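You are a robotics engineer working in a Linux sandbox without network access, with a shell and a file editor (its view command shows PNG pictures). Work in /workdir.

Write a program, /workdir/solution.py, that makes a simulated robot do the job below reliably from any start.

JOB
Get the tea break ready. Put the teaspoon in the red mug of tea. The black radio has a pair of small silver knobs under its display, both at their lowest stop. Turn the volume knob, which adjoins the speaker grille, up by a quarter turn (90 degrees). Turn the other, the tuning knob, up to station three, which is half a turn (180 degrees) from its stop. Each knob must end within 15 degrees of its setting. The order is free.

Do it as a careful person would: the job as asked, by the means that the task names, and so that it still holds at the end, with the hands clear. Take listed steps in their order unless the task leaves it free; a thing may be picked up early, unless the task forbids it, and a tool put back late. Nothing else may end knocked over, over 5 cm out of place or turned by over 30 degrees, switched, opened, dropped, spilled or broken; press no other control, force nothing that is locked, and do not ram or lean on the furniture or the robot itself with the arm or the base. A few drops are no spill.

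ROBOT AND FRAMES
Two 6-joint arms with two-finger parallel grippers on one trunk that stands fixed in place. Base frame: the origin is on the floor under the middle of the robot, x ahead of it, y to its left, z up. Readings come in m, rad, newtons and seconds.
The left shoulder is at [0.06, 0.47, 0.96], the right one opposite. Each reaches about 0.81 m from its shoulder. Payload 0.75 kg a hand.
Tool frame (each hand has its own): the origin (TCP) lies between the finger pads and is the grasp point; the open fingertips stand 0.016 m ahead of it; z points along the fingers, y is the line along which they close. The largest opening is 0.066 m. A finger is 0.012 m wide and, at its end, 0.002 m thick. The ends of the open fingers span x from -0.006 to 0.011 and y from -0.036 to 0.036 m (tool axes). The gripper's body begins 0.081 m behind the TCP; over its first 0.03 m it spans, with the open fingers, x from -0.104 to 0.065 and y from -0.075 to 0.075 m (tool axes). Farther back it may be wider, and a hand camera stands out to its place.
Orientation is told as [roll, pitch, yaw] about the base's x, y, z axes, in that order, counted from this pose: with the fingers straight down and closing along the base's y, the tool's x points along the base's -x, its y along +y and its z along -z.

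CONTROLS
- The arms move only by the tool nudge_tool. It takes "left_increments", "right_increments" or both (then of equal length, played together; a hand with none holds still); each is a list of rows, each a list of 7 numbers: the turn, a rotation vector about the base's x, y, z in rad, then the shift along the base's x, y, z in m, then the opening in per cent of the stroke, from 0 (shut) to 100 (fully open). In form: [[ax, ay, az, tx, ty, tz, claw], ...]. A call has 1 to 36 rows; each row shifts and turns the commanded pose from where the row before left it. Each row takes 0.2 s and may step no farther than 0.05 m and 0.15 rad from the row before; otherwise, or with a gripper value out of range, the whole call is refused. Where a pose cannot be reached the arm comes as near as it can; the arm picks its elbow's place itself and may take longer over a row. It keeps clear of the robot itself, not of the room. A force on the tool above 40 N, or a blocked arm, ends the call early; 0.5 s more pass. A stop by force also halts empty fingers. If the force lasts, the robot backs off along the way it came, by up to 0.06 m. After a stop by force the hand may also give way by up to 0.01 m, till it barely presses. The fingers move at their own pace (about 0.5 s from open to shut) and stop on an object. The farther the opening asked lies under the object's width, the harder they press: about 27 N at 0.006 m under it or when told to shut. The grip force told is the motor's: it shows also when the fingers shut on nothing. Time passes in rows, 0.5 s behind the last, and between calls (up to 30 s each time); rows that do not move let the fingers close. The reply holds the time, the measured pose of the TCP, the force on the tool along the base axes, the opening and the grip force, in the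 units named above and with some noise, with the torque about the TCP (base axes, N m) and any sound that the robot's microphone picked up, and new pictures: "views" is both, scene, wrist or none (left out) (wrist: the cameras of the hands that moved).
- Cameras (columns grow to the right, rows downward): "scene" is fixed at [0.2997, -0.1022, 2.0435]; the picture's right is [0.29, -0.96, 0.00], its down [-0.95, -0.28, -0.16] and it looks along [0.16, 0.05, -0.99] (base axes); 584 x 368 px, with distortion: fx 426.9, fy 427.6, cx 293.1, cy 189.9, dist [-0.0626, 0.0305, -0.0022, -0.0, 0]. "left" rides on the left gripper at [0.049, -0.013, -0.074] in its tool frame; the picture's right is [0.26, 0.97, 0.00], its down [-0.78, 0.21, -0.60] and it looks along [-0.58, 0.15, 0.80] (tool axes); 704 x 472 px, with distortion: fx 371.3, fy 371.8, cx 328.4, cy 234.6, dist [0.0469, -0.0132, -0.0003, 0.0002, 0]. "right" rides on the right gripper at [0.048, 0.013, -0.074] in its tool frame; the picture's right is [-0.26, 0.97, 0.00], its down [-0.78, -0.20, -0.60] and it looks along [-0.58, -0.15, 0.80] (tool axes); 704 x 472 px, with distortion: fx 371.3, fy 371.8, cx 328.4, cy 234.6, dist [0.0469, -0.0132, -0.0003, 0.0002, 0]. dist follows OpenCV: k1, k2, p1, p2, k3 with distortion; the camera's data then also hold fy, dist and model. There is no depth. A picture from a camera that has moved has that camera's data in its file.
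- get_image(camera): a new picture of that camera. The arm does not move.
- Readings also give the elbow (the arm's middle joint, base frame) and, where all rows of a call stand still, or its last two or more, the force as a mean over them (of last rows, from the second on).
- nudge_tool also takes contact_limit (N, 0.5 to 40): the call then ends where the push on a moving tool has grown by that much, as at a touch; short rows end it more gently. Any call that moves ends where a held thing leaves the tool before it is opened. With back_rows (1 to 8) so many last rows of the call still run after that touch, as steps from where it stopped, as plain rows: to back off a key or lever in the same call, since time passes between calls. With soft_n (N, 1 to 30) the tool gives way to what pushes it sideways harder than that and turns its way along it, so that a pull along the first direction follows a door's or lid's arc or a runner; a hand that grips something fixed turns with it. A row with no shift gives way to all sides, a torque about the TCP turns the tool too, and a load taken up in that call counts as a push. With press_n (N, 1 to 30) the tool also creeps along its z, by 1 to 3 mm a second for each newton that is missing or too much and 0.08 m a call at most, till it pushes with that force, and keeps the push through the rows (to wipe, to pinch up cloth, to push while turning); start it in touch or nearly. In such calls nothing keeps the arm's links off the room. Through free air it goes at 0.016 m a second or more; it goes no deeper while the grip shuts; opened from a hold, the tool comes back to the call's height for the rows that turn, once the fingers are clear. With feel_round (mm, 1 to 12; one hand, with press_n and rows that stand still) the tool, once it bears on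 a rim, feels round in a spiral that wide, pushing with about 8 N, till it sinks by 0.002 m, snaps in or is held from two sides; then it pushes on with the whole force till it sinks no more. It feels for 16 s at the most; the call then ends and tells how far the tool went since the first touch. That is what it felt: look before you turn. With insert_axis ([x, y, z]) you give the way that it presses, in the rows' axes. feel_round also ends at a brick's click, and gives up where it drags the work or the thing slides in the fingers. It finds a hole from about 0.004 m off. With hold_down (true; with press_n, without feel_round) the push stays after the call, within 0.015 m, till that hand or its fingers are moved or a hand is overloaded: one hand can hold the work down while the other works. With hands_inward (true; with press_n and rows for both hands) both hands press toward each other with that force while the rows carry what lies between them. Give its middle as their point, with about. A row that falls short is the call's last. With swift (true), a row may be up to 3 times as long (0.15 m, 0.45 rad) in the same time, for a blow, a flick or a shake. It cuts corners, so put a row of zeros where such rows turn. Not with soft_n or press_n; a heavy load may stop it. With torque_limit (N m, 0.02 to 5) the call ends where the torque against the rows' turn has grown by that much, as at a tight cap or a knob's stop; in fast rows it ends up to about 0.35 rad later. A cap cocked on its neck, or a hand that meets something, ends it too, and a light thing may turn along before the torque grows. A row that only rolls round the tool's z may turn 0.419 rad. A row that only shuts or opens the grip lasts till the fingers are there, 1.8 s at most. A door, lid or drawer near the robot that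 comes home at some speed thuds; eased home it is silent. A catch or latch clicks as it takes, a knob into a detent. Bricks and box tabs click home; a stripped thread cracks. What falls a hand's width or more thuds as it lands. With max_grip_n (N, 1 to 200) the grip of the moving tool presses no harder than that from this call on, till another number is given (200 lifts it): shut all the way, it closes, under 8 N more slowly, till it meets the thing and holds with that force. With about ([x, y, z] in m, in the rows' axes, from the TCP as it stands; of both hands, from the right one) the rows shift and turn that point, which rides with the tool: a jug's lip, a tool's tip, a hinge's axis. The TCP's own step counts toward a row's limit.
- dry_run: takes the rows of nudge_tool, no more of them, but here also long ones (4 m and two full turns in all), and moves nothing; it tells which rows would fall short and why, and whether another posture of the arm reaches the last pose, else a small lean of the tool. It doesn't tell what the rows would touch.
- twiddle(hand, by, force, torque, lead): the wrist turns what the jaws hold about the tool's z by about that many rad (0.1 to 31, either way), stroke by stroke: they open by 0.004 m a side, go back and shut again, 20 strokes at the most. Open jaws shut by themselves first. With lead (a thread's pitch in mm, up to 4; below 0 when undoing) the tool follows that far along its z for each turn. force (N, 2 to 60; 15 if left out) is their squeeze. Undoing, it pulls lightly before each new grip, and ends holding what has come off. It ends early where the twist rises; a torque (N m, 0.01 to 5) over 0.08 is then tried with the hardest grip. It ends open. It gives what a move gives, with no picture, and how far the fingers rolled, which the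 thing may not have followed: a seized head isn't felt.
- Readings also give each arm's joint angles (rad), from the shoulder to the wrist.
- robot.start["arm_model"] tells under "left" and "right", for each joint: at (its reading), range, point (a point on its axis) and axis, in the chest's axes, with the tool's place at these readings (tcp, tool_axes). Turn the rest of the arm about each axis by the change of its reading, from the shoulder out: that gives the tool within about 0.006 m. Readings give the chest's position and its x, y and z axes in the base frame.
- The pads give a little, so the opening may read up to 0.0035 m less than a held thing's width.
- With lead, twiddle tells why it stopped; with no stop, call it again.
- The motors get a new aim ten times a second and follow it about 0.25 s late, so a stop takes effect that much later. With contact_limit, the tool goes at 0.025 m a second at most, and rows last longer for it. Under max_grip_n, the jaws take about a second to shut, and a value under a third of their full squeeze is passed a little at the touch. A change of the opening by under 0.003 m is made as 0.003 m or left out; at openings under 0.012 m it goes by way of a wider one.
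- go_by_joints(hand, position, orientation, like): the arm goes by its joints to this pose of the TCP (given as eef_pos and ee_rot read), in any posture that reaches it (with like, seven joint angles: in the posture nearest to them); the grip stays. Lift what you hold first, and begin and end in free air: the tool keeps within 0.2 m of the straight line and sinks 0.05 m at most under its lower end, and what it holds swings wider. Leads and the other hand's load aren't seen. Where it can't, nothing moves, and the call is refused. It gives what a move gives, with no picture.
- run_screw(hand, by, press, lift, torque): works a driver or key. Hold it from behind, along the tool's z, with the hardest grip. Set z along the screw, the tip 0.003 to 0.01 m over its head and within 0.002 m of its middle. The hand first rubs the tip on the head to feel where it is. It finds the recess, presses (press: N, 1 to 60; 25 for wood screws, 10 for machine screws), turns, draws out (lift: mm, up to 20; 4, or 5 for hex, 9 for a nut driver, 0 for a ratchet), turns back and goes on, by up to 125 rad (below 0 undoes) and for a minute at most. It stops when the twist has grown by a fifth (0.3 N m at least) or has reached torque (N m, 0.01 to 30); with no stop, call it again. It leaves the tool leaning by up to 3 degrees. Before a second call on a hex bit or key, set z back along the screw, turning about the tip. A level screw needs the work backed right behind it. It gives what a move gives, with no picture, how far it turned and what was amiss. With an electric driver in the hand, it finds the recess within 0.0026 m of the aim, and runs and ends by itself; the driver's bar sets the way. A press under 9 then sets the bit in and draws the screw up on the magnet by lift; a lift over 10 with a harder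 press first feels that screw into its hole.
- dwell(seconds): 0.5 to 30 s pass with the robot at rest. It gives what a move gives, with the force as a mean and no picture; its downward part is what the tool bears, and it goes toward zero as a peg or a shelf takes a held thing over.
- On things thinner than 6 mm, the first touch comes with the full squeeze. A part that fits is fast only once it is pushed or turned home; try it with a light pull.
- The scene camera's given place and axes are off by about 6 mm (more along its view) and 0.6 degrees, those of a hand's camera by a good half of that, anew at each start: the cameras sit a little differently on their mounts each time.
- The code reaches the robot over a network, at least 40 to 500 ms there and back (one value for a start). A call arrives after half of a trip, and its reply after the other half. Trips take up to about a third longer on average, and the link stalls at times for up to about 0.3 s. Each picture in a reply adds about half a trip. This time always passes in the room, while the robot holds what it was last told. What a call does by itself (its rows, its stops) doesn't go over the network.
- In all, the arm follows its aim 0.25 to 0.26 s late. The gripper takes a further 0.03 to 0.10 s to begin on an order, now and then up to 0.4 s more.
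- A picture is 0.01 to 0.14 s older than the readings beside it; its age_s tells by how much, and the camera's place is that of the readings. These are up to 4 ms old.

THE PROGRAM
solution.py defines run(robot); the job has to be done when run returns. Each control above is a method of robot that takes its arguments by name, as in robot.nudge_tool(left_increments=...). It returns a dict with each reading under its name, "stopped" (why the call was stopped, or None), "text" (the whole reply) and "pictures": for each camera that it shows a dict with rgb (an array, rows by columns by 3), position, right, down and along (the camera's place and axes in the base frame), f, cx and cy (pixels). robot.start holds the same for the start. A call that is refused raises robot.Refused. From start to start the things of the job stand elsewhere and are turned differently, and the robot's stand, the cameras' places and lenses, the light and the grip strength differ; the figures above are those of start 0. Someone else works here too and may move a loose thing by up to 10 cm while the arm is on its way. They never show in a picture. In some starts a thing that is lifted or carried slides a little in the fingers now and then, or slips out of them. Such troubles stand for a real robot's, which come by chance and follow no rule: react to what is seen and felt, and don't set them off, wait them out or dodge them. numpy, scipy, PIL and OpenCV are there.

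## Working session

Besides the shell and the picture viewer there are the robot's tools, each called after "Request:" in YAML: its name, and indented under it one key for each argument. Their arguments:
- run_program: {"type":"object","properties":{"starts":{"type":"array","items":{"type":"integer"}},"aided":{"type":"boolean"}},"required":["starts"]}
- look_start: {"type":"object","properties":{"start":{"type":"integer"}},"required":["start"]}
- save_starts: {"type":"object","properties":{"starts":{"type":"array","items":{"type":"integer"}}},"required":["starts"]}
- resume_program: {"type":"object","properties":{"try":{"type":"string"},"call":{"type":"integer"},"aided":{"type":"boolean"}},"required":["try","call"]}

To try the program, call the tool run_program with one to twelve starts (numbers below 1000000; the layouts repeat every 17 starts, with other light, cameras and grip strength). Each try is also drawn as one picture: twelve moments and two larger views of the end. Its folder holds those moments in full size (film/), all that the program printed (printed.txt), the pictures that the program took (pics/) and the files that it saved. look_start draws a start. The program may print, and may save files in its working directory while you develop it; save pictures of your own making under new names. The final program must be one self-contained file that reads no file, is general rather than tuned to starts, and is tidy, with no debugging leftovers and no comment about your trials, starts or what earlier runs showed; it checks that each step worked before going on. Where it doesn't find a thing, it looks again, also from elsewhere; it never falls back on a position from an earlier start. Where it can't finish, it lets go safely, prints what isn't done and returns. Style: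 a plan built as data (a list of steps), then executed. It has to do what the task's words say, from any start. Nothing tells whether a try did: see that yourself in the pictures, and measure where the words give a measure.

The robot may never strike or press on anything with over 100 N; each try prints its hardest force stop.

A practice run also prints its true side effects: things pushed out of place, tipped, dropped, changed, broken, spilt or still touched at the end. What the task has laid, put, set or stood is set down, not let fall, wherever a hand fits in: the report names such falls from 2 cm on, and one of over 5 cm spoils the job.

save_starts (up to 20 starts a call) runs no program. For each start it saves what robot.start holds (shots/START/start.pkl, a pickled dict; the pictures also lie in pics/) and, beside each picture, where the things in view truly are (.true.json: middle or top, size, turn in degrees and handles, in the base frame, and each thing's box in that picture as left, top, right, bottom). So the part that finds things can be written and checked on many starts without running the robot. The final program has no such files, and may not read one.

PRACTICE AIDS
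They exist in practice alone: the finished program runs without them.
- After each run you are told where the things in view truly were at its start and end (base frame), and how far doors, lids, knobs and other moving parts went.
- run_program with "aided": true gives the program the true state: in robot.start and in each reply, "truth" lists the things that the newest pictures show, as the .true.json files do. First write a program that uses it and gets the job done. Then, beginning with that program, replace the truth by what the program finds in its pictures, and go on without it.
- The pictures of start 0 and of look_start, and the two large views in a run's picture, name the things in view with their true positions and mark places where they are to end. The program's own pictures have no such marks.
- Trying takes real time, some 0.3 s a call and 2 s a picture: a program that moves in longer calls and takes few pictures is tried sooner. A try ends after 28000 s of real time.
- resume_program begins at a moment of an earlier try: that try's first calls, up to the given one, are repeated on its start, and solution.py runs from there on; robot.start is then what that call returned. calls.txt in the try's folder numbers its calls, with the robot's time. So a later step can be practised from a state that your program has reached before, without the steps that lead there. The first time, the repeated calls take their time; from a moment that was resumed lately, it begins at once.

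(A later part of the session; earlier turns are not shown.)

```bash
cd /workdir && cat src/40_radio_eye.py src/50_radio.py
```

```text
# ---------------------------------------------------------------- seeing the radio

# The radio's frame: its origin lies between the knobs' rims, x points into the radio, z up.
KNOB_PLACES = {"volume": np.array([0.0, 0.0235, 0.0]), "tuning": np.array([0.0, -0.0235, 0.0])}
KNOB_RADIUS = 0.013
KNOB_HEIGHT = COUNTER + 0.056
POINTER_WIDTH = 0.0022
POINTER_HEIGHT = 0.0024             # over the knob's rim
PANEL = 0.014
DISPLAY = (-0.0273, 0.0273, 0.0483, 0.0698)     # from and to in y, then in z
GRILLE = (0.0561, 0.1884, -0.0276, 0.0818)


def panel_outline(box, pieces):
    right, left, low, high = box
    return polyline([[PANEL, y, z] for y, z in ((right, low), (left, low), (left, high), (right, high), (right, low))],
                    pieces)


RADIO_PARTS = {"volume": circle(KNOB_PLACES["volume"], Y, Z, KNOB_RADIUS, 40),
               "tuning": circle(KNOB_PLACES["tuning"], Y, Z, KNOB_RADIUS, 40),
               "grille": panel_outline(GRILLE, 16), "display": panel_outline(DISPLAY, 10)}
WHOLE_FRONT = ("volume", "tuning", "grille")


def guess_radios(view):
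    """Places where the picture looks like the radio's dark front with its bright parts, best first."""
    cell = 0.003
    y, z = np.meshgrid(np.arange(-0.045, 0.115, cell), np.arange(-0.033, 0.09, cell))
    grille = (y > GRILLE[0]) & (z > GRILLE[2]) & (z < GRILLE[3])
    digits = (np.abs(y) < DISPLAY[1] - 0.004) & (z > DISPLAY[2] + 0.004) & (z < DISPLAY[3] - 0.004)
    knobs = np.hypot(np.abs(y) - KNOB_PLACES["volume"][1], z + 0.006) < KNOB_RADIUS
    pattern = cv2.GaussianBlur((grille + digits + 0.7 * knobs).astype(np.float32), (0, 0), 1)
    corner = np.array([PANEL, y[0, 0], z[0, 0]])
    shade = np.log(cv2.GaussianBlur(view.grey, (0, 0), 1.5) + 15)
    found = []
    for distance in 0.11 * 1.08 ** np.arange(22):
        y, z = np.meshgrid(view.camera.pos[1] + np.arange(-0.5, 0.6, cell),
                           KNOB_HEIGHT + np.arange(-0.05 - 0.13 * distance, 0.11 + 0.13 * distance, cell))
        wall = np.stack([np.full(y.shape, view.camera.pos[0] + distance), y, z], axis=-1)
        pixels = view.project(wall)
        _, score, _, (column, row) = cv2.minMaxLoc(likeness(sample(shade, pixels), view.sees(pixels), pattern))
        found.append((score, wall[row, column] - corner))
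    return [spot for score, spot in sorted(found, key=lambda f: -f[0])[:3] if score > 0.45]


def is_close(view, radio):
    """Whether the hand is so close that the knobs mirror it, and may look as dark as the panel."""
    return np.linalg.norm(radio.pos - view.camera.pos) < 0.115


def fit_radio(view, guesses, reach, spread, needed):
    """The radio's pose next to one of the guesses; None unless the needed parts show there.

    reach is how many pixels the guesses may be off, spread how far the pose may be changed.
    """
    red, _, blue = np.moveaxis(view.rgb, 2, 0)
    knob_edge = differing(view.rgb) if is_close(view, guesses[0]) else brighter(view.grey)
    edges = {"volume": knob_edge, "tuning": knob_edge, "grille": brighter(view.grey),
             "display": brighter(100 * (red - blue) / (red + blue + 20))}
    edge = by_parts([edges[part] for part in needed], [len(RADIO_PARTS[part]) for part in needed])
    parts = np.vstack([RADIO_PARTS[part] for part in needed])
    near, shift = search_outline(view, edge, lambda pose: place(pose, parts), guesses, reach, 20)

    def pose_of(change):
        return Pose(near.pos + near.rot @ change[:3], turn(change[3:]) @ near.rot)

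    fit = fit_outline(view, edge, lambda change: place(pose_of(change), parts), np.zeros(6),
                      np.array(spread), 3, (7, 5, 3, 2.5, 2.5), shift)
    owner = np.concatenate([[part] * len(RADIO_PARTS[part]) for part in needed])
    if all(share(fit, owner == part) > (0.4 if is_close(view, near) else 0.6) and fit.matched[owner == part].sum() >= 10
           for part in needed):
        return pose_of(fit.value)
    return None


def find_radio(view):
    """The radio's pose, looked for all over the picture; or None."""
    for spot in guess_radios(view):
        guesses = [Pose(view.camera.pos + scale * (spot - view.camera.pos), turn([roll, 0, yaw]))
                   for scale in (0.95, 1, 1.05) for roll in (-0.07, 0, 0.07) for yaw in (-0.2, 0, 0.2)]
        radio = fit_radio(view, guesses, 12, [0.03] * 3 + [0.1] * 3, WHOLE_FRONT)
        if radio:
            return radio
    return None


def read_pointer(view, radio, knob):
    """How far a knob's pointer stands from straight up, clockwise; None if it doesn't show."""
    angles = np.arange(360)[:, None, None] * DEG
    outward, across = np.cos(angles) * Z - np.sin(angles) * Y, np.sin(angles) * Z + np.cos(angles) * Y
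    line = KNOB_PLACES[knob] - POINTER_HEIGHT * X + np.linspace(0.0055, 0.0105, 9)[:, None] * outward

    def colours(offset):
        return sample(view.rgb, view.project(place(radio, line + offset * across)))

    def sharp_edge(side):
        inner, outer, beyond = (colours(side * (POINTER_WIDTH / 2 + step)) for step in (-3e-4, 3e-4, 9e-4))
        return np.linalg.norm(np.median(inner - 2 * outer + beyond, axis=1), axis=-1)

    if is_close(view, radio):           # in the hand's shade only the pointer's two edges show
        bar = np.sqrt(sharp_edge(-1) * sharp_edge(1))
    else:
        bar = np.median((colours(0) - np.maximum(colours(-0.002), colours(0.002))).mean(axis=-1), axis=1)
    bar = ndimage.gaussian_filter1d(bar * view.sees(view.project(place(radio, line[:, 4]))), 2, mode="wrap")
    best = bar.argmax()
    rival = np.roll(bar, -best)[40:-40].max()
    read_pointer.q = (bar[best], rival)
    return wrap((best - 135) * DEG) + 135 * DEG if bar[best] > max(2.5 * rival, 4) else None


# ---------------------------------------------------------------- working the radio

KNOB_TILT = 28 * DEG                # the hand comes from above, to clear the counter and what is on it
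KNOB_IN_HAND = np.array([0.0025, 0.0, 0.0085])      # the middle of a held knob's rim, in the tool frame
KNOB_TOLERANCE = np.array([0.002, 0.0015, 0.0012])  # of that place
KNOB_OPENING = 0.037
KNOB_SQUEEZE = 12                   # newtons
KNOB_STROKE = 38 * DEG              # the most that one roll of the wrist turns a knob
KNOB_POSTURE = np.array([0.4, 0.6, 1.1, -0.7, 0.6, 0.8])


def facing(tilt, swing=0.0, yaw=0.0):
    """The tool pointing along x and tilted down, its camera underneath; swung round x, then round z."""
    return turn(Z * yaw) @ turn(X * swing) @ turn(Y * (tilt - np.pi / 2)) @ FINGERS_DOWN


class Radio:
    """Finds the radio and sets its knobs, with one hand."""

    def __init__(self, hand):
        self.hand = hand
        self.pose = None
        self.angles = {}

    def at(self, point, rot):
        """A tool pose told in the radio's frame."""
        return Pose(place(self.pose, point), self.pose.rot @ rot)

    def hold(self, knob, swing, back=0.0):
        """The tool's pose for holding a knob, or so far back from there."""
        rot = facing(KNOB_TILT, swing)
        return self.at(KNOB_PLACES[knob] - rot @ (KNOB_IN_HAND + back * Z), rot)

    def best_swing(self, knob):
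        """The side from which the arm comes at a knob with both elbow and wrist well bent."""
        def ease(swing):
            joints = self.hand.arm.solve(self.hold(knob, swing), KNOB_POSTURE)
            return -1 if joints is None else min(joints[2] - 0.35, joints[4], 0.42) - 0.05 * abs(swing - 0.1)
        return max(np.arange(-10, 21, 5) * DEG, key=ease)

    def find(self):
        """Look over the back of the counter till the radio shows, and read its knobs."""
        hand = self.hand
        for yaw, tilt in ((22, 52), (5, 52), (38, 52), (22, 65), (-12, 45), (55, 50), (-30, 50)):
            spot = Pose(np.array([0.44, -0.29, COUNTER + 0.26]), facing(tilt * DEG, 0, yaw * DEG))
            hand.swing_to(hand.arm.solve(spot, KNOB_POSTURE))
            hand.open()
            self.pose = find_radio(hand.look())
            if self.pose is not None and self.read():
                return
        raise Trouble("the radio wasn't found")

    def read(self):
        """Measure the radio's pose and both knobs' angles, from where its whole front is in view."""
        for side, height, yaw in ((-0.02, 0.085, 18), (-0.03, 0.1, 10), (0.0, 0.095, 22)):
            self.hand.opening = STROKE
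            self.hand.go(self.at([-0.125, side, height], facing(42 * DEG, 5 * DEG, yaw * DEG)))
            view = self.hand.look()
            seen = fit_radio(view, [self.pose], 60, [0.03] * 3 + [0.1] * 3, WHOLE_FRONT) or find_radio(view)
            if seen:
                self.pose = seen
                self.angles = {knob: read_pointer(view, seen, knob) for knob in KNOB_PLACES}
                print('read', {k: a and round(a / DEG) for k, a in self.angles.items()}, [t.get('now') for n, t in self.hand.robot.truth().items() if 'radio' in n and 'knob' in n], len(self.hand.robot.log))
                if None not in self.angles.values():
                    return True
        return False

    def track(self, knobs, reach):
        """Correct the radio's pose from close by. Give the picture, or None if it didn't serve."""
        view = self.hand.look()
        seen = fit_radio(view, [self.pose], reach, [reach * 1e-4, 0.01, 0.01, 0.02, 0.001, 0.001], [*knobs, "display"])
        k = knobs[0]
        print('   track', k[0], seen and (within(self.pose, seen.pos) * 1000).round(1), 'in hand', seen and (within(self.hand.pose, place(seen, KNOB_PLACES[k])) * 1000).round(1), end=' ')
        a = seen and read_pointer(view, seen, k)
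        T = self.hand.robot.truth().get('site radio %s knob' % k)
        print('angle', a and round(a / DEG), T and (T['now'], T['centre']))
        self.pose = seen or self.pose
        return seen and view

    def reach_for(self, knob, swing):
        """Bring the open fingers round a knob."""
        hand = self.hand
        for side, height in ((0.003, 0.022), (0.008, 0.032), (-0.004, 0.027)):
            hand.go(self.at([-0.03, side, height], facing(32 * DEG, swing)), 0.015)
            if self.track(list(KNOB_PLACES), 60):
                break
        else:
            raise Trouble("the knobs couldn't be made out from close by")
        hand.opening = KNOB_OPENING
        for back in (0.019, 0.016, 0.016, 0.016):
            hand.go(self.hold(knob, swing, back), 0.012)
            self.track([knob], 36)
            if (np.abs(within(self.hold(knob, swing), hand.pose.pos)[:2]) < 0.003).all():
                break
        hand.go(self.hold(knob, swing, 0.003), 0.006)

    def stroke(self, knob, swing, angle):
        """Turn a knob by about this angle, with one roll of the wrist. Tell whether the fingers held it."""
        hand = self.hand
        roll = angle / np.cos(KNOB_TILT)
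        hold = self.hold(knob, swing)
        hand.roll(-roll / 2 - hand.rolled_from(hold))
        hand.settle(Pose(hold.pos, hold.rot @ turn(Z * -roll / 2)), KNOB_TOLERANCE)
        held = abs(hand.grip(0, KNOB_SQUEEZE) - 2 * KNOB_RADIUS) < 0.005
        print('   grip', round(hand.width * 1000, 1), 'by', round(angle / DEG), 'off', (within(hold, hand.pose.pos) * 1000).round(1), len(hand.robot.log), end=' ')
        if held:
            hand.roll(roll)
        print('rolled', round(hand.width * 1000, 1), (within(hold, hand.pose.pos) * 1000).round(1))
        hand.grip(KNOB_OPENING)
        hand.roll(-hand.rolled_from(hold))
        return held

    def turn_knob(self, knob, setting):
        """Go to a knob, turn it stroke by stroke as near to its setting as shows from there, and come away."""
        hand, swing, angle = self.hand, self.best_swing(knob), self.angles[knob]
        above = ([-0.04, 0.0, 0.075], facing(36 * DEG, swing))
        hand.go(self.at(*above))
        self.reach_for(knob, swing)
        self.track([knob], 24)
        for _ in range(9):
            missing = setting - angle
            if abs(missing) < 4 * DEG:
                break
            step = missing / np.ceil(abs(missing) / KNOB_STROKE)
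            held = self.stroke(knob, swing, step)
            view = self.track([knob], 24)
            seen = view and read_pointer(view, self.pose, knob)
            if seen is not None and abs(seen - angle - step / 2) < abs(step) / 2 + 25 * DEG:
                angle = seen
            elif held:
                angle += step
            else:
                break
        hand.go(self.hold(knob, swing, 0.022), 0.008)
        hand.go(self.at(*above))

    def set_knob(self, knob, setting):
        """Turn a knob till a look from farther off shows it at its setting."""
        for _ in range(4):
            if abs(setting - self.angles[knob]) < 7 * DEG:
                return
            self.turn_knob(knob, setting)
            if not self.read():
                self.find()
        if abs(setting - self.angles[knob]) > 12 * DEG:
            raise Trouble(f"the {knob} knob stands at {self.angles[knob] / DEG:.0f} degrees")
```

```bash
cd /workdir && cat src/60_table_eye.py
```

```text
# ---------------------------------------------------------------- seeing the spoon and the mugs

# The spoon's frame: its origin lies on the counter under its middle, x points to the bowl, z up.
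SPOON_SIDE = np.array([[-70, 1.5, 2], [-68, 3.7, 2], [-63, 5, 2], [-48, 4.6, 2], [-19, 3.2, 7.5], [10, 1.9, 13],
                       [21, 2.1, 12], [27, 5.2, 11], [31, 9.8, 10.5], [38, 13.5, 10.5], [47, 14.5, 10.5],
                       [56, 12.8, 10.5], [64, 8.7, 10.5], [68.5, 4.2, 10.5], [70, 1, 10.5]]) / 1000
BOWL_MIDDLE, BOWL_SIZE = np.array([0.047, 0.0, 0.0105]), np.array([0.023, 0.0145, 0.0105])
MUG_RADIUS, MUG_MOUTH, MUG_HEIGHT, MUG_DEPTH = 0.04, 0.0365, 0.095, 0.088
TIN_RADIUS, TIN_HEIGHT = 0.1, 0.09
FRONT_ROW = 0.32                    # from this x on there is surely counter
BACK_ROW = 0.65                     # from this x on stand the appliances
CELL = 0.002                        # of pictures that are laid out on a level plane
WORK_AREA = (np.array([0.45, 0.1, COUNTER]), 0.36)     # its middle, and how far it reaches from there


def spoon_line(x):
    """Points on the spoon's middle line."""
    return np.stack([x, 0 * x, np.interp(x, SPOON_SIDE[:, 0], SPOON_SIDE[:, 2])], axis=-1)


def spoon_outline(eye):
    """The spoon's outline as seen from this point: on the near side, the bowl's belly shows under its rim."""
    corners = np.vstack([SPOON_SIDE * [1, -1, 1], SPOON_SIDE[::-1], SPOON_SIDE[:1] * [1, -1, 1]])
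    outline = np.vstack([polyline([a, b], int(np.linalg.norm(b - a) / 0.003) + 1) for a, b in zip(corners, corners[1:])])
    bowl = outline[..., 0] > 0.026
    sight, rim = unit((eye - BOWL_MIDDLE) / BOWL_SIZE), (outline[bowl] - BOWL_MIDDLE) / BOWL_SIZE
    belly = unit(unit(rim) * sight[2] - np.maximum(rim @ sight, 0)[:, None] * Z)
    outline[bowl] = BOWL_MIDDLE + BOWL_SIZE * belly * np.linalg.norm(rim, axis=1, keepdims=True)
    return outline


def level_grid(centre, span, cell):
    """A square of points round a centre. Its columns count along x, its rows along y."""
    steps = np.arange(-int(span / cell), int(span / cell) + 1) * cell
    return centre + steps[None, :, None] * X + steps[:, None, None] * Y


class TopView:
    """A picture laid out on a level plane, as if taken from straight above."""

    def __init__(self, view, centre, span):
        self.grid = level_grid(centre, span, CELL)
        pixels = view.project(self.grid)
        self.rgb, self.seen = sample(view.rgb, pixels), view.sees(pixels)
        middle = self.seen & (np.linalg.norm(self.grid - centre, axis=2) < 0.2)
        self.counter = np.median(self.rgb[middle], axis=0) if middle.any() else np.zeros(3)
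        self.rgb[~self.seen] = self.counter

    def like_counter(self, rgb):
        off = np.log((rgb + 20) / (self.counter + 20))
        light = off.mean(axis=2)
        return (np.linalg.norm(off - light[..., None], axis=2) < 0.13) & (light > -0.6) & (light < 0.45)

    def small_things(self):
        """From 0 to 1: how much each place stands out from plain counter round it."""
        ground = cv2.medianBlur(np.clip(self.rgb, 0, 255).astype(np.uint8), 27).astype(np.float32)
        off = np.abs(np.log((self.rgb + 20) / (ground + 20))).mean(axis=2)
        return (np.tanh((off / 0.13) ** 2) * self.like_counter(ground) * self.seen).astype(np.float32)


def spoon_patterns(yaw):
    """Weights that tell how much the handle and the bowl of a spoon stand out from their surroundings."""
    x, y, _ = np.moveaxis(level_grid(np.zeros(3), 0.09, CELL) @ turn(Z * yaw), 2, 0)
    inside = np.abs(y) < np.interp(x, SPOON_SIDE[:, 0], np.maximum(SPOON_SIDE[:, 1], 0.0025), left=-1, right=-1)
    gap = ndimage.distance_transform_edt(~inside) * CELL
    border = (gap > 0.004) & (gap < 0.014)
    beyond = (np.abs(x) > 0.076) & (np.abs(x) < 0.09) & (np.abs(y) < 0.005)
    return [sum(weight * (zone & part) / (zone & part).sum() for zone, weight in ((inside, 1), (border, -0.8), (beyond, -0.4)))
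            for part in (x < 0.02, x >= 0.02)]


def guess_spoons(view, centre, span, yaws):
    """Poses near a centre where the picture looks like a spoon, each with its score, best first."""
    top = TopView(view, centre + 0.007 * Z, span + 0.09)
    things, found = top.small_things(), []
    near = (np.linalg.norm(top.grid - centre, axis=2) < span) & (top.grid[..., 0] < BACK_ROW)
    for yaw in yaws:
        handle, bowl = (np.maximum(cv2.filter2D(things, -1, pattern), 0) for pattern in spoon_patterns(yaw))
        scores = np.sqrt(handle * bowl) * near
        best = np.unravel_index(scores.argmax(), scores.shape)
        found.append((scores[best], Pose(top.grid[best] - 0.007 * Z, turn(Z * yaw))))
    return sorted(found, key=lambda f: -f[0])


def sharp_patches(view):
    """1 where the picture is full of sharp detail, as on polished steel; 0 on plain faces and soft shadows."""
    shade = np.log(view.rgb + 20)
    fine, coarse = (np.hypot(cv2.Sobel(image, -1, 1, 0), cv2.Sobel(image, -1, 0, 1)).max(axis=2)
                    for image in (shade, cv2.GaussianBlur(shade, (0, 0), 2)))
    open_view = cv2.erode(view.clear, np.ones((5, 5))) > 0
    labels, _ = ndimage.label((fine - 1.25 * coarse > 1.3 * np.median(fine)) & open_view, np.ones((3, 3)))
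    sharp = (labels > 0) & (np.bincount(labels.ravel())[labels] > 12)
    disc = cv2.getStructuringElement(cv2.MORPH_ELLIPSE, (19, 19))
    patches = cv2.erode(cv2.morphologyEx(sharp.astype(np.float32), cv2.MORPH_CLOSE, disc), np.ones((2, 2)))
    return cv2.GaussianBlur(patches, (0, 0), 1.5)


def fit_spoon(view, guess, spread):
    """The spoon's pose next to a guess, from a hand's camera; None if the picture doesn't show it there."""
    sides, edge = spoon_outline(within(guess, view.camera.pos)), brighter(-100 * sharp_patches(view))

    def pose_of(change):
        return Pose(guess.pos + guess.rot @ change[:3], guess.rot @ turn(change[3:]))

    guesses = [pose_of(np.array([0, 0, rise * spread[2], 0, 0, yaw * spread[5]]))
               for rise in (-1, -0.5, 0, 0.5, 1) for yaw in (-1, -0.5, 0, 0.5, 1)]
    guess, shift = search_outline(view, edge, lambda pose: place(pose, sides), guesses, 24, 40)
    fit = fit_outline(view, edge, lambda change: place(pose_of(change), sides), np.zeros(6),
                      np.array(spread), 10, (14, 10, 7, 5), shift, slack=3)
    fit_spoon.q = (share(fit), fit.seen.mean())
    return pose_of(fit.value) if share(fit) > 0.55 and fit.matched.sum() > 20 else None


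def new_marks(view, earlier):
    """From 0 to 1: where a camera that has hardly moved shows something small that it didn't show before."""
    flow = cv2.calcOpticalFlowFarneback(view.grey, earlier.grey, None, 0.5, 2, 45, 3, 5, 1.1, 0)
    rows, columns = np.indices(view.grey.shape)
    now, before = np.log(view.rgb + 20), np.log(sample(earlier.rgb, np.dstack([columns, rows]) + np.clip(flow, -5, 5)) + 20)
    light = (cv2.medianBlur(np.clip(128 + 80 * (now - before), 0, 255).astype(np.uint8), 41) - 128.0) / 80
    leeway = 0.3 * cv2.morphologyEx(before, cv2.MORPH_GRADIENT, np.ones((3, 3)))
    off = np.maximum(np.abs(now - before - light) - leeway, 0).mean(axis=2)
    return cv2.GaussianBlur((np.tanh((off / 0.06) ** 2) * view.clear).astype(np.float32), (0, 0), 1.2)


def trace_spoon(view, marks, poses, start, end):
    """For a stack of poses: how well a stretch of the spoon, up to one of its ends, lies on marks in the picture."""
    line = spoon_line(np.r_[np.linspace(start, 0.97 * end, 16), end * np.array([1.08, 1.14, 1.2])])
    line[line[:, 0] > 0.03, 2] -= 0.004
    points = place(poses, line)
    aside = 0.016 * unit(np.cross(poses.rot[..., 0], poses.pos - view.camera.pos))[:, None]
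    on, left, right = (sample(marks, view.project(points + side * aside)) for side in (0, 1, -1))
    beside = (left + right) / 2
    return (on - beside)[:, :16].mean(axis=1) - 0.3 * np.maximum(on - beside, 0)[:, 16:].mean(axis=1)


def find_rounds(view, radius, height):
    """The middles of circular tops of this size and at this height over the counter, each with its score."""
    grid = level_grid(WORK_AREA[0] + height * Z, WORK_AREA[1] + 0.2, CELL)
    pixels = view.project(grid)
    down, right = np.gradient(sample(np.log(view.rgb + 20), pixels), axis=(0, 1))
    seen, total = view.sees(pixels).astype(np.float32), 0
    for cos, sin, _ in map(heading, np.arange(48) * np.pi / 24):
        across = np.linalg.norm(right * cos + down * sin, axis=2) - 2 * np.linalg.norm(down * cos - right * sin, axis=2)
        across = cv2.dilate(np.tanh(np.maximum(across, 0) / 0.04), np.ones((3, 3)))
        total += ndimage.shift([across * seen, seen], -np.array([0, sin, cos]) * radius / CELL, order=0) / 48
    score = ndimage.gaussian_filter(total[0] / np.maximum(total[1] + 0.03, 0.45), 1)
    peaks = (score == ndimage.maximum_filter(score, int(3 * radius / CELL))) & (score > 0.6)
    return list(zip(score[peaks], grid[peaks]))


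def tints(view, points):
    """The colour at these points, without its brightness."""
    shade = np.log(sample(view.rgb, view.project(points)) + 20)
    return shade - shade.mean(axis=-1, keepdims=True)


def handle_heading(view, top, tint):
    """The way that a mug's handle points: where the mug's tint reaches out in a narrow strip."""
    rays = np.array([heading(angle) for angle in np.arange(72) * 5 * DEG])
    like = tints(view, top - 0.018 * Z + rays[:, None] * np.linspace(0.052, 0.074, 6)[:, None]) @ tint
    like = like.mean(axis=1)
    return rays[(like - 0.4 * (np.roll(like, 4) + np.roll(like, -4))).argmax()]


def redness(view):
    red, green, _ = np.moveaxis(view.rgb, 2, 0)
    return 100 * (red - green) / (red + green + 80)


def guess_mug(view, centre, span):
    """The place near a centre where the picture looks most like the red mug's rim."""
    grid = level_grid(centre, span + MUG_RADIUS, CELL)
    pixels = view.project(grid)
    red = np.tanh(np.maximum(sample(redness(view), pixels) - 12, 0) / 12) * view.sees(pixels)
    reach = np.linalg.norm(level_grid(np.zeros(3), MUG_RADIUS + 0.006, CELL), axis=2)
    ring, mouth = (reach > MUG_MOUTH - 0.002) & (reach < MUG_RADIUS + 0.002), reach < MUG_MOUTH - 0.006
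    scores = cv2.filter2D(red, -1, ring / ring.sum() - 0.8 * mouth / mouth.sum(), borderType=cv2.BORDER_CONSTANT)
    scores[np.linalg.norm(grid - centre, axis=2) > span] = -1
    return grid[np.unravel_index(scores.argmax(), scores.shape)]


def fit_mug(view, guess, reach):
    """The pose of the red mug's rim next to a guess of its middle; None if it doesn't show there."""
    edge, mouth = brighter(redness(view)), circle(np.zeros(3), X, Y, MUG_MOUTH, 72)
    guesses = [view.camera.pos + scale * (guess - view.camera.pos) for scale in (0.88, 0.94, 1, 1.06, 1.12)]
    near, shift = search_outline(view, edge, lambda top: top + mouth, guesses, reach, 10)

    def pose_of(change):
        return Pose(near + change[:3], turn([*change[3:], 0]))

    fit = fit_outline(view, edge, lambda change: place(pose_of(change), mouth), np.zeros(5),
                      np.array([0.03, 0.03, 0.03, 0.05, 0.05]), 2, shift=shift)
    fit_mug.q = (share(fit), fit.seen.mean())
    return pose_of(fit.value) if share(fit) > 0.6 and fit.matched.mean() > 0.4 else None


def find_mug(view, near, span):
    """The middle of the red mug's rim, where it was or up to so far from there; None if it doesn't show."""
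    seen = fit_mug(view, near, 70) or fit_mug(view, guess_mug(view, near, span), 50)
    return seen and seen.pos


class Table:
    """What a picture from above shows on the counter.

    Whatever stands in the way is kept as posts: rows of x, y, radius and the height of the top.
    """

    def __init__(self, view):
        self.mug = None                         # the middle of the red mug's rim
        top = TopView(view, WORK_AREA[0], WORK_AREA[1])
        self.corner = top.grid[0, 0]
        self.bare = top.like_counter(cv2.blur(top.rgb, (3, 3))) & top.seen & (top.grid[..., 0] > FRONT_ROW)
        plain = np.log(top.counter + 20) - np.log(top.counter + 20).mean()
        spots = top.grid[::20, ::20].reshape(-1, 3) + MUG_HEIGHT * Z
        posts = [[x, y, 0.02, z] for x, y, z in spots[~view.sees(view.project(spots))] if x > FRONT_ROW]
        posts += [[x, y, TIN_RADIUS + 0.003, z + 0.012]
                  for score, (x, y, z) in find_rounds(view, TIN_RADIUS, TIN_HEIGHT) if score > 0.72]
        reddest = 0.1
        for score, rim in find_rounds(view, MUG_RADIUS, MUG_HEIGHT):
            ring = circle(rim, X, Y, MUG_RADIUS - 0.001, 36)[:, 0]
            ring = ring[view.sees(view.project(ring))]
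            tint = np.median(tints(view, ring), axis=0) - plain
            if score < 0.85 and np.linalg.norm(tint) < 0.1:
                continue
            handle = rim + handle_heading(view, rim, tint) * [[0.052], [0.068]]
            posts += [[*rim[:2], MUG_RADIUS, rim[2]]] + [[x, y, 0.012, z - 0.008] for x, y, z in handle]
            if score > 0.75 and tint[0] - tint[1] > reddest and rim[0] < BACK_ROW:
                reddest, self.mug, self.mug_posts = tint[0] - tint[1], rim, slice(len(posts) - 3, len(posts))
        self.posts = np.array(posts).reshape(-1, 4)

    def put_mug(self, rim):
        """Take note that the red mug stands here."""
        if self.mug is None:
            self.mug_posts = slice(len(self.posts), None)
            self.posts = np.vstack([self.posts, [*rim[:2], MUG_RADIUS, COUNTER + MUG_HEIGHT]])
        self.posts[self.mug_posts, :2] += rim[:2] - self.posts[self.mug_posts.start, :2]
        self.mug = np.array([*rim[:2], COUNTER + MUG_HEIGHT])

    def is_bare(self, points):
        column, row, _ = np.moveaxis(np.rint((points - self.corner) / CELL).astype(int), -1, 0)
        return self.bare[np.clip(row, 0, len(self.bare) - 1), np.clip(column, 0, len(self.bare) - 1)]

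    def clearance(self, points):
        """How far sets of points stay from the posts and the back row. The red mug is open at its top."""
        gap = (BACK_ROW + 0.02 - points[..., 0]).min(axis=-1)
        low, high = points.reshape(-1, 3).min(axis=0) - 0.06, points.reshape(-1, 3).max(axis=0) + 0.06
        for index, (x, y, radius, top) in enumerate(self.posts):
            if (np.array([x, y, top]) + [radius, radius, 0] < low).any() or (np.array([x, y]) - radius > high[:2]).any():
                continue
            aside, above = np.hypot(points[..., 0] - x, points[..., 1] - y) - radius, points[..., 2] - top
            if self.mug is not None and index == self.mug_posts.start:
                aside = np.maximum(aside, MUG_MOUTH - radius - aside)
            apart = np.hypot(np.maximum(aside, 0), np.maximum(above, 0)) + np.minimum(np.maximum(aside, above), 0)
            gap = np.minimum(gap, apart.min(axis=-1))
        return gap
```

```bash
cd /workdir && cat src/70_spoon_plan.py src/90_main.py
```

```text
# ---------------------------------------------------------------- planning the spoon's way

LOOK_OPENING, PINCH_OPENING, RELEASE_OPENING = 0.04, 0.022, 0.018
HANDLE_GRIP, NECK_GRIP = -0.028, -0.008     # where the fingers take the spoon: for the mug, and to lay it anew
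APPROACH = 0.03                             # how high over the counter the fingers wait
HOVER = 0.035                               # how high over the mug the spoon waits
SIGHT = np.array([-0.095, 0.0, 0.14])       # a point that a hand's camera sees between the open fingers
SPOON_TIP = SPOON_SIDE[-1] * [1, 0, 1]
SPOON_BODY = np.vstack([spoon_line(np.linspace(-0.07, 0.07, 11)), SPOON_SIDE[9:13], SPOON_SIDE[9:13] * [1, -1, 1],
                        [[0.047, 0.0, 0.0]]])
Grasp = namedtuple("Grasp", "station rot")  # along the spoon; the tool's orientation in the spoon's frame
Entry = namedtuple("Entry", "cost over inside")     # with the tool's poses for the spoon over the mug and in it


def combinations(*values):
    return [column.ravel() for column in np.meshgrid(*values, indexing="ij")]


def turns(axes, *angles):
    """A stack of orientations: turns about these axes, each about the axis as the ones before left it."""
    return Rotation.from_euler(axes, np.column_stack(angles)).as_matrix()


def pick(poses, index):
    return Pose(poses.pos[index], poses.rot[index])


def hand_hull(opening):
    """Points on the outside of a hand, in the tool frame."""
    sections = ((0.016, -0.001, 0.009, 0.002), (0.0, -0.007, 0.012, 0.01), (-0.015, -0.013, 0.015, 0.018),
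                (-0.03, -0.02, 0.019, 0.026), (-0.045, -0.027, 0.027, 0.04), (-0.06, -0.033, 0.029, 0.045))
    fingers = [[x, side * (opening / 2 + y), z] for z, back, front, thick in sections for side in (1, -1)
               for x, y in ((back, 0), (front, 0), (front, thick / 2), (front, thick), ((back + front) / 2, thick / 2))]
    rail = combinations([-0.03, 0, 0.03], np.linspace(-0.075, 0.075, 7), [-0.078, -0.11])
    camera = combinations([0.05, 0.075], [-0.035, 0, 0.035], [-0.064, -0.09, -0.11])
    bracket = combinations([-0.055, -0.08, -0.104], [-0.021, 0.021], [-0.081, -0.125])
    wrist = combinations([-0.04, 0.04], [-0.04, 0.04], [-0.15, -0.2])
    return np.vstack([fingers, *map(np.column_stack, (rail, camera, bracket, wrist))])


def worry(value, ample, least):
    """0 where a margin is ample, 1 where it is the least that will do, and endless below that."""
    return np.where(value < least, np.inf, (np.maximum(ample - value, 0) / (ample - least)) ** 2)


def grasp_pose(spoon, grasp, height=0.0):
    """The tool's pose with its fingertips on the counter beside the handle, or so high over that."""
    rot = spoon.rot @ grasp.rot
    corner = 0.005 * np.abs(rot[..., 2, 0]) + 0.006 * np.abs(rot[..., 2, 1])
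    return Pose(spoon.pos + grasp.station * spoon.rot[..., 0] - rot @ TIP + (corner + height)[..., None] * Z, rot)


def in_hand(grasp):
    """The spoon's pose in the tool frame."""
    tool = grasp_pose(Pose(np.zeros(3), np.eye(3)), grasp)
    return Pose(-tool.pos @ tool.rot, tool.rot.T)


class Planner:
    """Chooses poses and ways that an arm can reach and that keep clear of the things on the counter."""

    def __init__(self, hand, table):
        self.hand, self.arm, self.table = hand, hand.arm, table
        self.offset = np.zeros(3)               # from where the table has a thing to where the hand finds it

    def rim(self):
        return self.table.mug + self.offset

    def clearance(self, points):
        return self.table.clearance(points - self.offset)

    def strain(self, tools, hull, ample=0.03):
        """The cost of a stack of tool poses: from the arm's limits, the things near by and the counter.

        With a nearly straight elbow the joints' friction reads as a large force, which would stop the arm.
        """
        postures = self.arm.postures(tools)
        cost = worry(self.arm.room(postures), 0.2, 0.02) + worry(postures[:, 2], 1.05, 0.7)
        usable = np.isfinite(cost)
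        if usable.any():
            points = place(pick(tools, usable), hull)
            cost[usable] += 1.5 * worry(self.clearance(points), ample, 0.3 * ample)
            cost[usable] += worry(points[:, hull[:, 2] < -0.05, 2].min(axis=1) - COUNTER - self.offset[2], 0.03, 0.015)
        return cost

    def grasp_cost(self, spoon, grasp):
        """The strain at a grasp and over it. It is the better the more steeply the camera sees the spoon."""
        strains = [self.strain(grasp_pose(spoon, grasp, height), hand_hull(LOOK_OPENING)) for height in (0, APPROACH)]
        return sum(strains) / 2 + 0.4 * (1 - (grasp.rot @ unit(SIGHT))[..., 2] ** 2)

    def entry(self, held, like=None):
        """The best way to stand a held spoon in the mug; if like is given, with the tool turned much like that."""
        azimuth, lean, short = combinations(np.arange(0, 360, 10) * DEG, np.arange(-10, 36, 5) * DEG, [0.004, 0.014])
        rot = turns("ZY", azimuth, np.pi / 2 - lean) @ held.rot.T
        tip, slant = place(held, SPOON_TIP), turns("Z", azimuth) @ X * np.tan(lean)[:, None]
        over = Pose(self.rim() + HOVER * Z - 0.005 * slant - rot @ tip, rot)
        inside = Pose(self.rim() - (MUG_DEPTH - short)[:, None] * Z + 0.04 * slant - rot @ tip, rot)
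        hull = hand_hull(RELEASE_OPENING)
        cost = self.strain(over, hull) + self.strain(inside, hull, 0.025)
        cost += 0.3 * ((lean - 20 * DEG) / (25 * DEG)) ** 2 + 60 * (short - short.min())
        if like is not None:
            cost += 6 * ((rot - like) ** 2).sum(axis=(1, 2))
        best = cost.argmin()
        return Entry(cost[best], pick(over, best), pick(inside, best))

    def options(self, spoon, station, tilts, rolls):
        """Grasps that tilt toward the bowl, roll to the side and have the camera either way, with their costs."""
        tilt, roll, spin = combinations(np.array(tilts) * DEG, np.array(rolls) * DEG, [0, np.pi])
        grasps = Grasp(station, turns("XYZ", roll, -tilt, spin) @ FINGERS_DOWN)
        cost = self.grasp_cost(spoon, grasps) + 0.4 * (roll / (20 * DEG)) ** 2 + 0.15 * (tilt / (30 * DEG)) ** 2
        return [(cost[i], Grasp(station, grasps.rot[i])) for i in cost.argsort() if np.isfinite(cost[i])]

    def straight_in(self, spoon):
        """The cost and the grasp for the best way from where the spoon lies into the mug."""
        best = (np.inf, None)
        for cost, grasp in self.options(spoon, HANDLE_GRIP, range(-5, 36, 5), range(-20, 21, 5))[:40]:
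            if cost < best[0]:
                best = min(best, (cost + self.entry(in_hand(grasp)).cost, grasp), key=lambda option: option[0])
        return best

    def laid_anew(self, spoon):
        """The cost, the grasp and a new pose on the counter, for the best way to lay the spoon more handily."""
        x, y, yaw = combinations(np.arange(FRONT_ROW, BACK_ROW, 0.02), np.arange(-0.26, 0.27, 0.02),
                                 np.arange(0, 360, 15) * DEG)
        spots = Pose(np.column_stack([x, y, 0 * x + COUNTER]) + self.offset, turns("Z", yaw))

        def bare_share(length, width):
            points = place(spots, np.column_stack(combinations(np.linspace(-length, length, 18), np.linspace(-width, width, 7), [0.0])))
            vacated = (np.abs(within(spoon, points)[..., :2]) < [0.08, 0.025]).all(axis=-1)
            return (self.table.is_bare(points - self.offset) | vacated & (points[..., 0] > FRONT_ROW)).mean(axis=1)

        spots = pick(spots, bare_share(0.085, 0.028) > 0.98)
        if not len(spots.pos):
            return np.inf, None, None
        onward = np.full(len(spots.pos), np.inf)
        for tilt, spin in zip(*combinations(np.array([15, 30]) * DEG, [0, np.pi])):
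            grasp = Grasp(HANDLE_GRIP, turn(-Y * tilt) @ turn(Z * spin) @ FINGERS_DOWN)
            onward = np.minimum(onward, self.grasp_cost(spots, grasp) + self.entry(in_hand(grasp)).cost)
        onward += worry(self.clearance(place(spots, SPOON_BODY)), 0.05, 0.02)
        onward += np.linalg.norm(spots.pos - spoon.pos, axis=1) + 3 * (1 - bare_share(0.105, 0.045))
        handy = onward.argsort()[:400]
        spots, onward, best = pick(spots, handy), onward[handy], (np.inf, None, None)
        for cost, grasp in self.options(spoon, NECK_GRIP, range(-40, 41, 8), range(-24, 25, 8))[:25]:
            total = cost + self.grasp_cost(spots, grasp) + onward
            if total.min() < best[0]:
                best = (total.min(), grasp, pick(spots, total.argmin()))
        return best

    def viewpoint(self, view, points, near, distance, hull):
        """A pose, like the one that is near, from which the hand's camera sees these points.

        view is a picture taken at the hand's present pose: it tells what the fingers hide.
        """
        count, chance, tool = 3000, np.random.default_rng(0), self.hand.pose
        changes = chance.normal(size=(count, 3)) * chance.uniform(0, 0.4, (count, 1))
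        ranges = chance.uniform(1, 1.5, (count, 1))
        rot = Rotation.from_rotvec(changes).as_matrix() @ near.rot
        spots = within(tool, view.camera.pos + distance * ranges * view.rays(chance.uniform([180, 30], [500, 400], (count, 2))))
        tools = Pose(points.mean(axis=0) - np.einsum("nij,nj->ni", rot, spots), rot)
        hidden = 1 - view.sees(view.project(place(tool, within(tools, points).reshape(-1, 3)))).reshape(count, -1).mean(axis=1)
        cost = self.strain(tools, hull, 0.045) + worry(place(tools, hull)[..., 2].min(axis=1) - COUNTER, 0.055, 0.04)
        cost += 8 * hidden + 2 * (changes ** 2).sum(axis=1) + 3 * np.linalg.norm(tools.pos - near.pos, axis=1)
        cost += 1.5 * (1 - unit(points.mean(axis=0) - place(tools, [within(tool, view.camera.pos)])[:, 0])[:, 2] ** 2)
        return self.cheapest(tools, cost)

    def watchpoint(self, other):
        """A pose from which the hand's camera sees the mug, and from the side what a hand at the other pose holds."""
        azimuth, tilt = combinations(np.arange(0, 360, 10) * DEG, np.array([15, 22, 30]) * DEG)
        rot = turns("ZY", azimuth, -tilt) @ FINGERS_DOWN
        tools, hull = Pose(self.rim() + 0.03 * Z - rot @ SIGHT, rot), hand_hull(STROKE)
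        apart = np.linalg.norm(place(tools, hull)[:, :, None] - place(other, hull), axis=3).min(axis=(1, 2))
        cost = self.strain(tools, hull, 0.06) + worry(apart, 0.11, 0.06) + 3 * (rot[..., 1] @ other.rot[:, 1]) ** 2
        return self.cheapest(tools, cost - tilt)

    def cheapest(self, tools, cost):
        if not np.isfinite(cost.min()):
            raise Trouble(f"the {self.hand.side} hand has no room to look")
        return pick(tools, cost.argmin())

    def travel(self, goal, hull):
        """Go to a pose. Where the direct way is tight, the shoulder lifts the hand on the way."""
        start, end = self.hand.joints, self.arm.solve(goal)
        if end is None or self.arm.room(end) < -0.1:
            raise Trouble(f"the {self.hand.side} arm can't reach a pose that it needs")

        def shortfall(corners):
            postures = np.vstack([np.linspace(a, b, int(np.abs(b - a).max() / 0.06) + 2) for a, b in zip(corners, corners[1:])])
            points = place(Pose(*map(np.array, zip(*map(self.arm.pose, postures)))), hull)
            gaps = np.minimum(self.clearance(points), points[..., 2].min(axis=1) - COUNTER - self.offset[2])
            due = [gaps[i] + 0.25 * np.linalg.norm(points - points[i], axis=2).max(axis=1) for i in (0, -1)]
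            return np.maximum(np.minimum(np.minimum(*due), 0.04) - gaps, 0).max()

        lifts = sorted(zip(*combinations(*[[0, 0.08, 0.18, 0.3, 0.45]] * 2)), key=sum)
        shoulder, best = np.arange(6) == 1, (np.inf, None)
        for first, last in lifts:
            corners = [start, start - first * shoulder, end - last * shoulder, end]
            best = min(best, (shortfall(corners) + 0.005 * (first + last), corners), key=lambda option: option[0])
            if best[0] < 0.005 * (first + last) + 0.002:
                break
        self.hand.go_through([b for a, b in zip(best[1], best[1][1:]) if np.any(a != b)])
        print('   travel', self.hand.side[0], np.round([best[0], (best[1][0] - best[1][1])[1], (best[1][3] - best[1][2])[1]], 3), 'off', ((self.hand.pose.pos - goal.pos) * 1000).round(), 'elbow %.2f' % end[2], len(self.hand.robot.log))  # DBG


# ---------------------------------------------------------------- the job

Step = namedtuple("Step", "name action recovery tries")


def carry_out(step):
    """Try a step till it has worked, and tell whether it has."""
    for _ in range(step.tries):
        try:
            step.action()
            return True
        except Trouble as trouble:
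            print(f"{step.name}: {trouble}")
        try:
            step.recovery()
        except Trouble as trouble:
            print(f"{step.name}: {trouble}")
    return False
```

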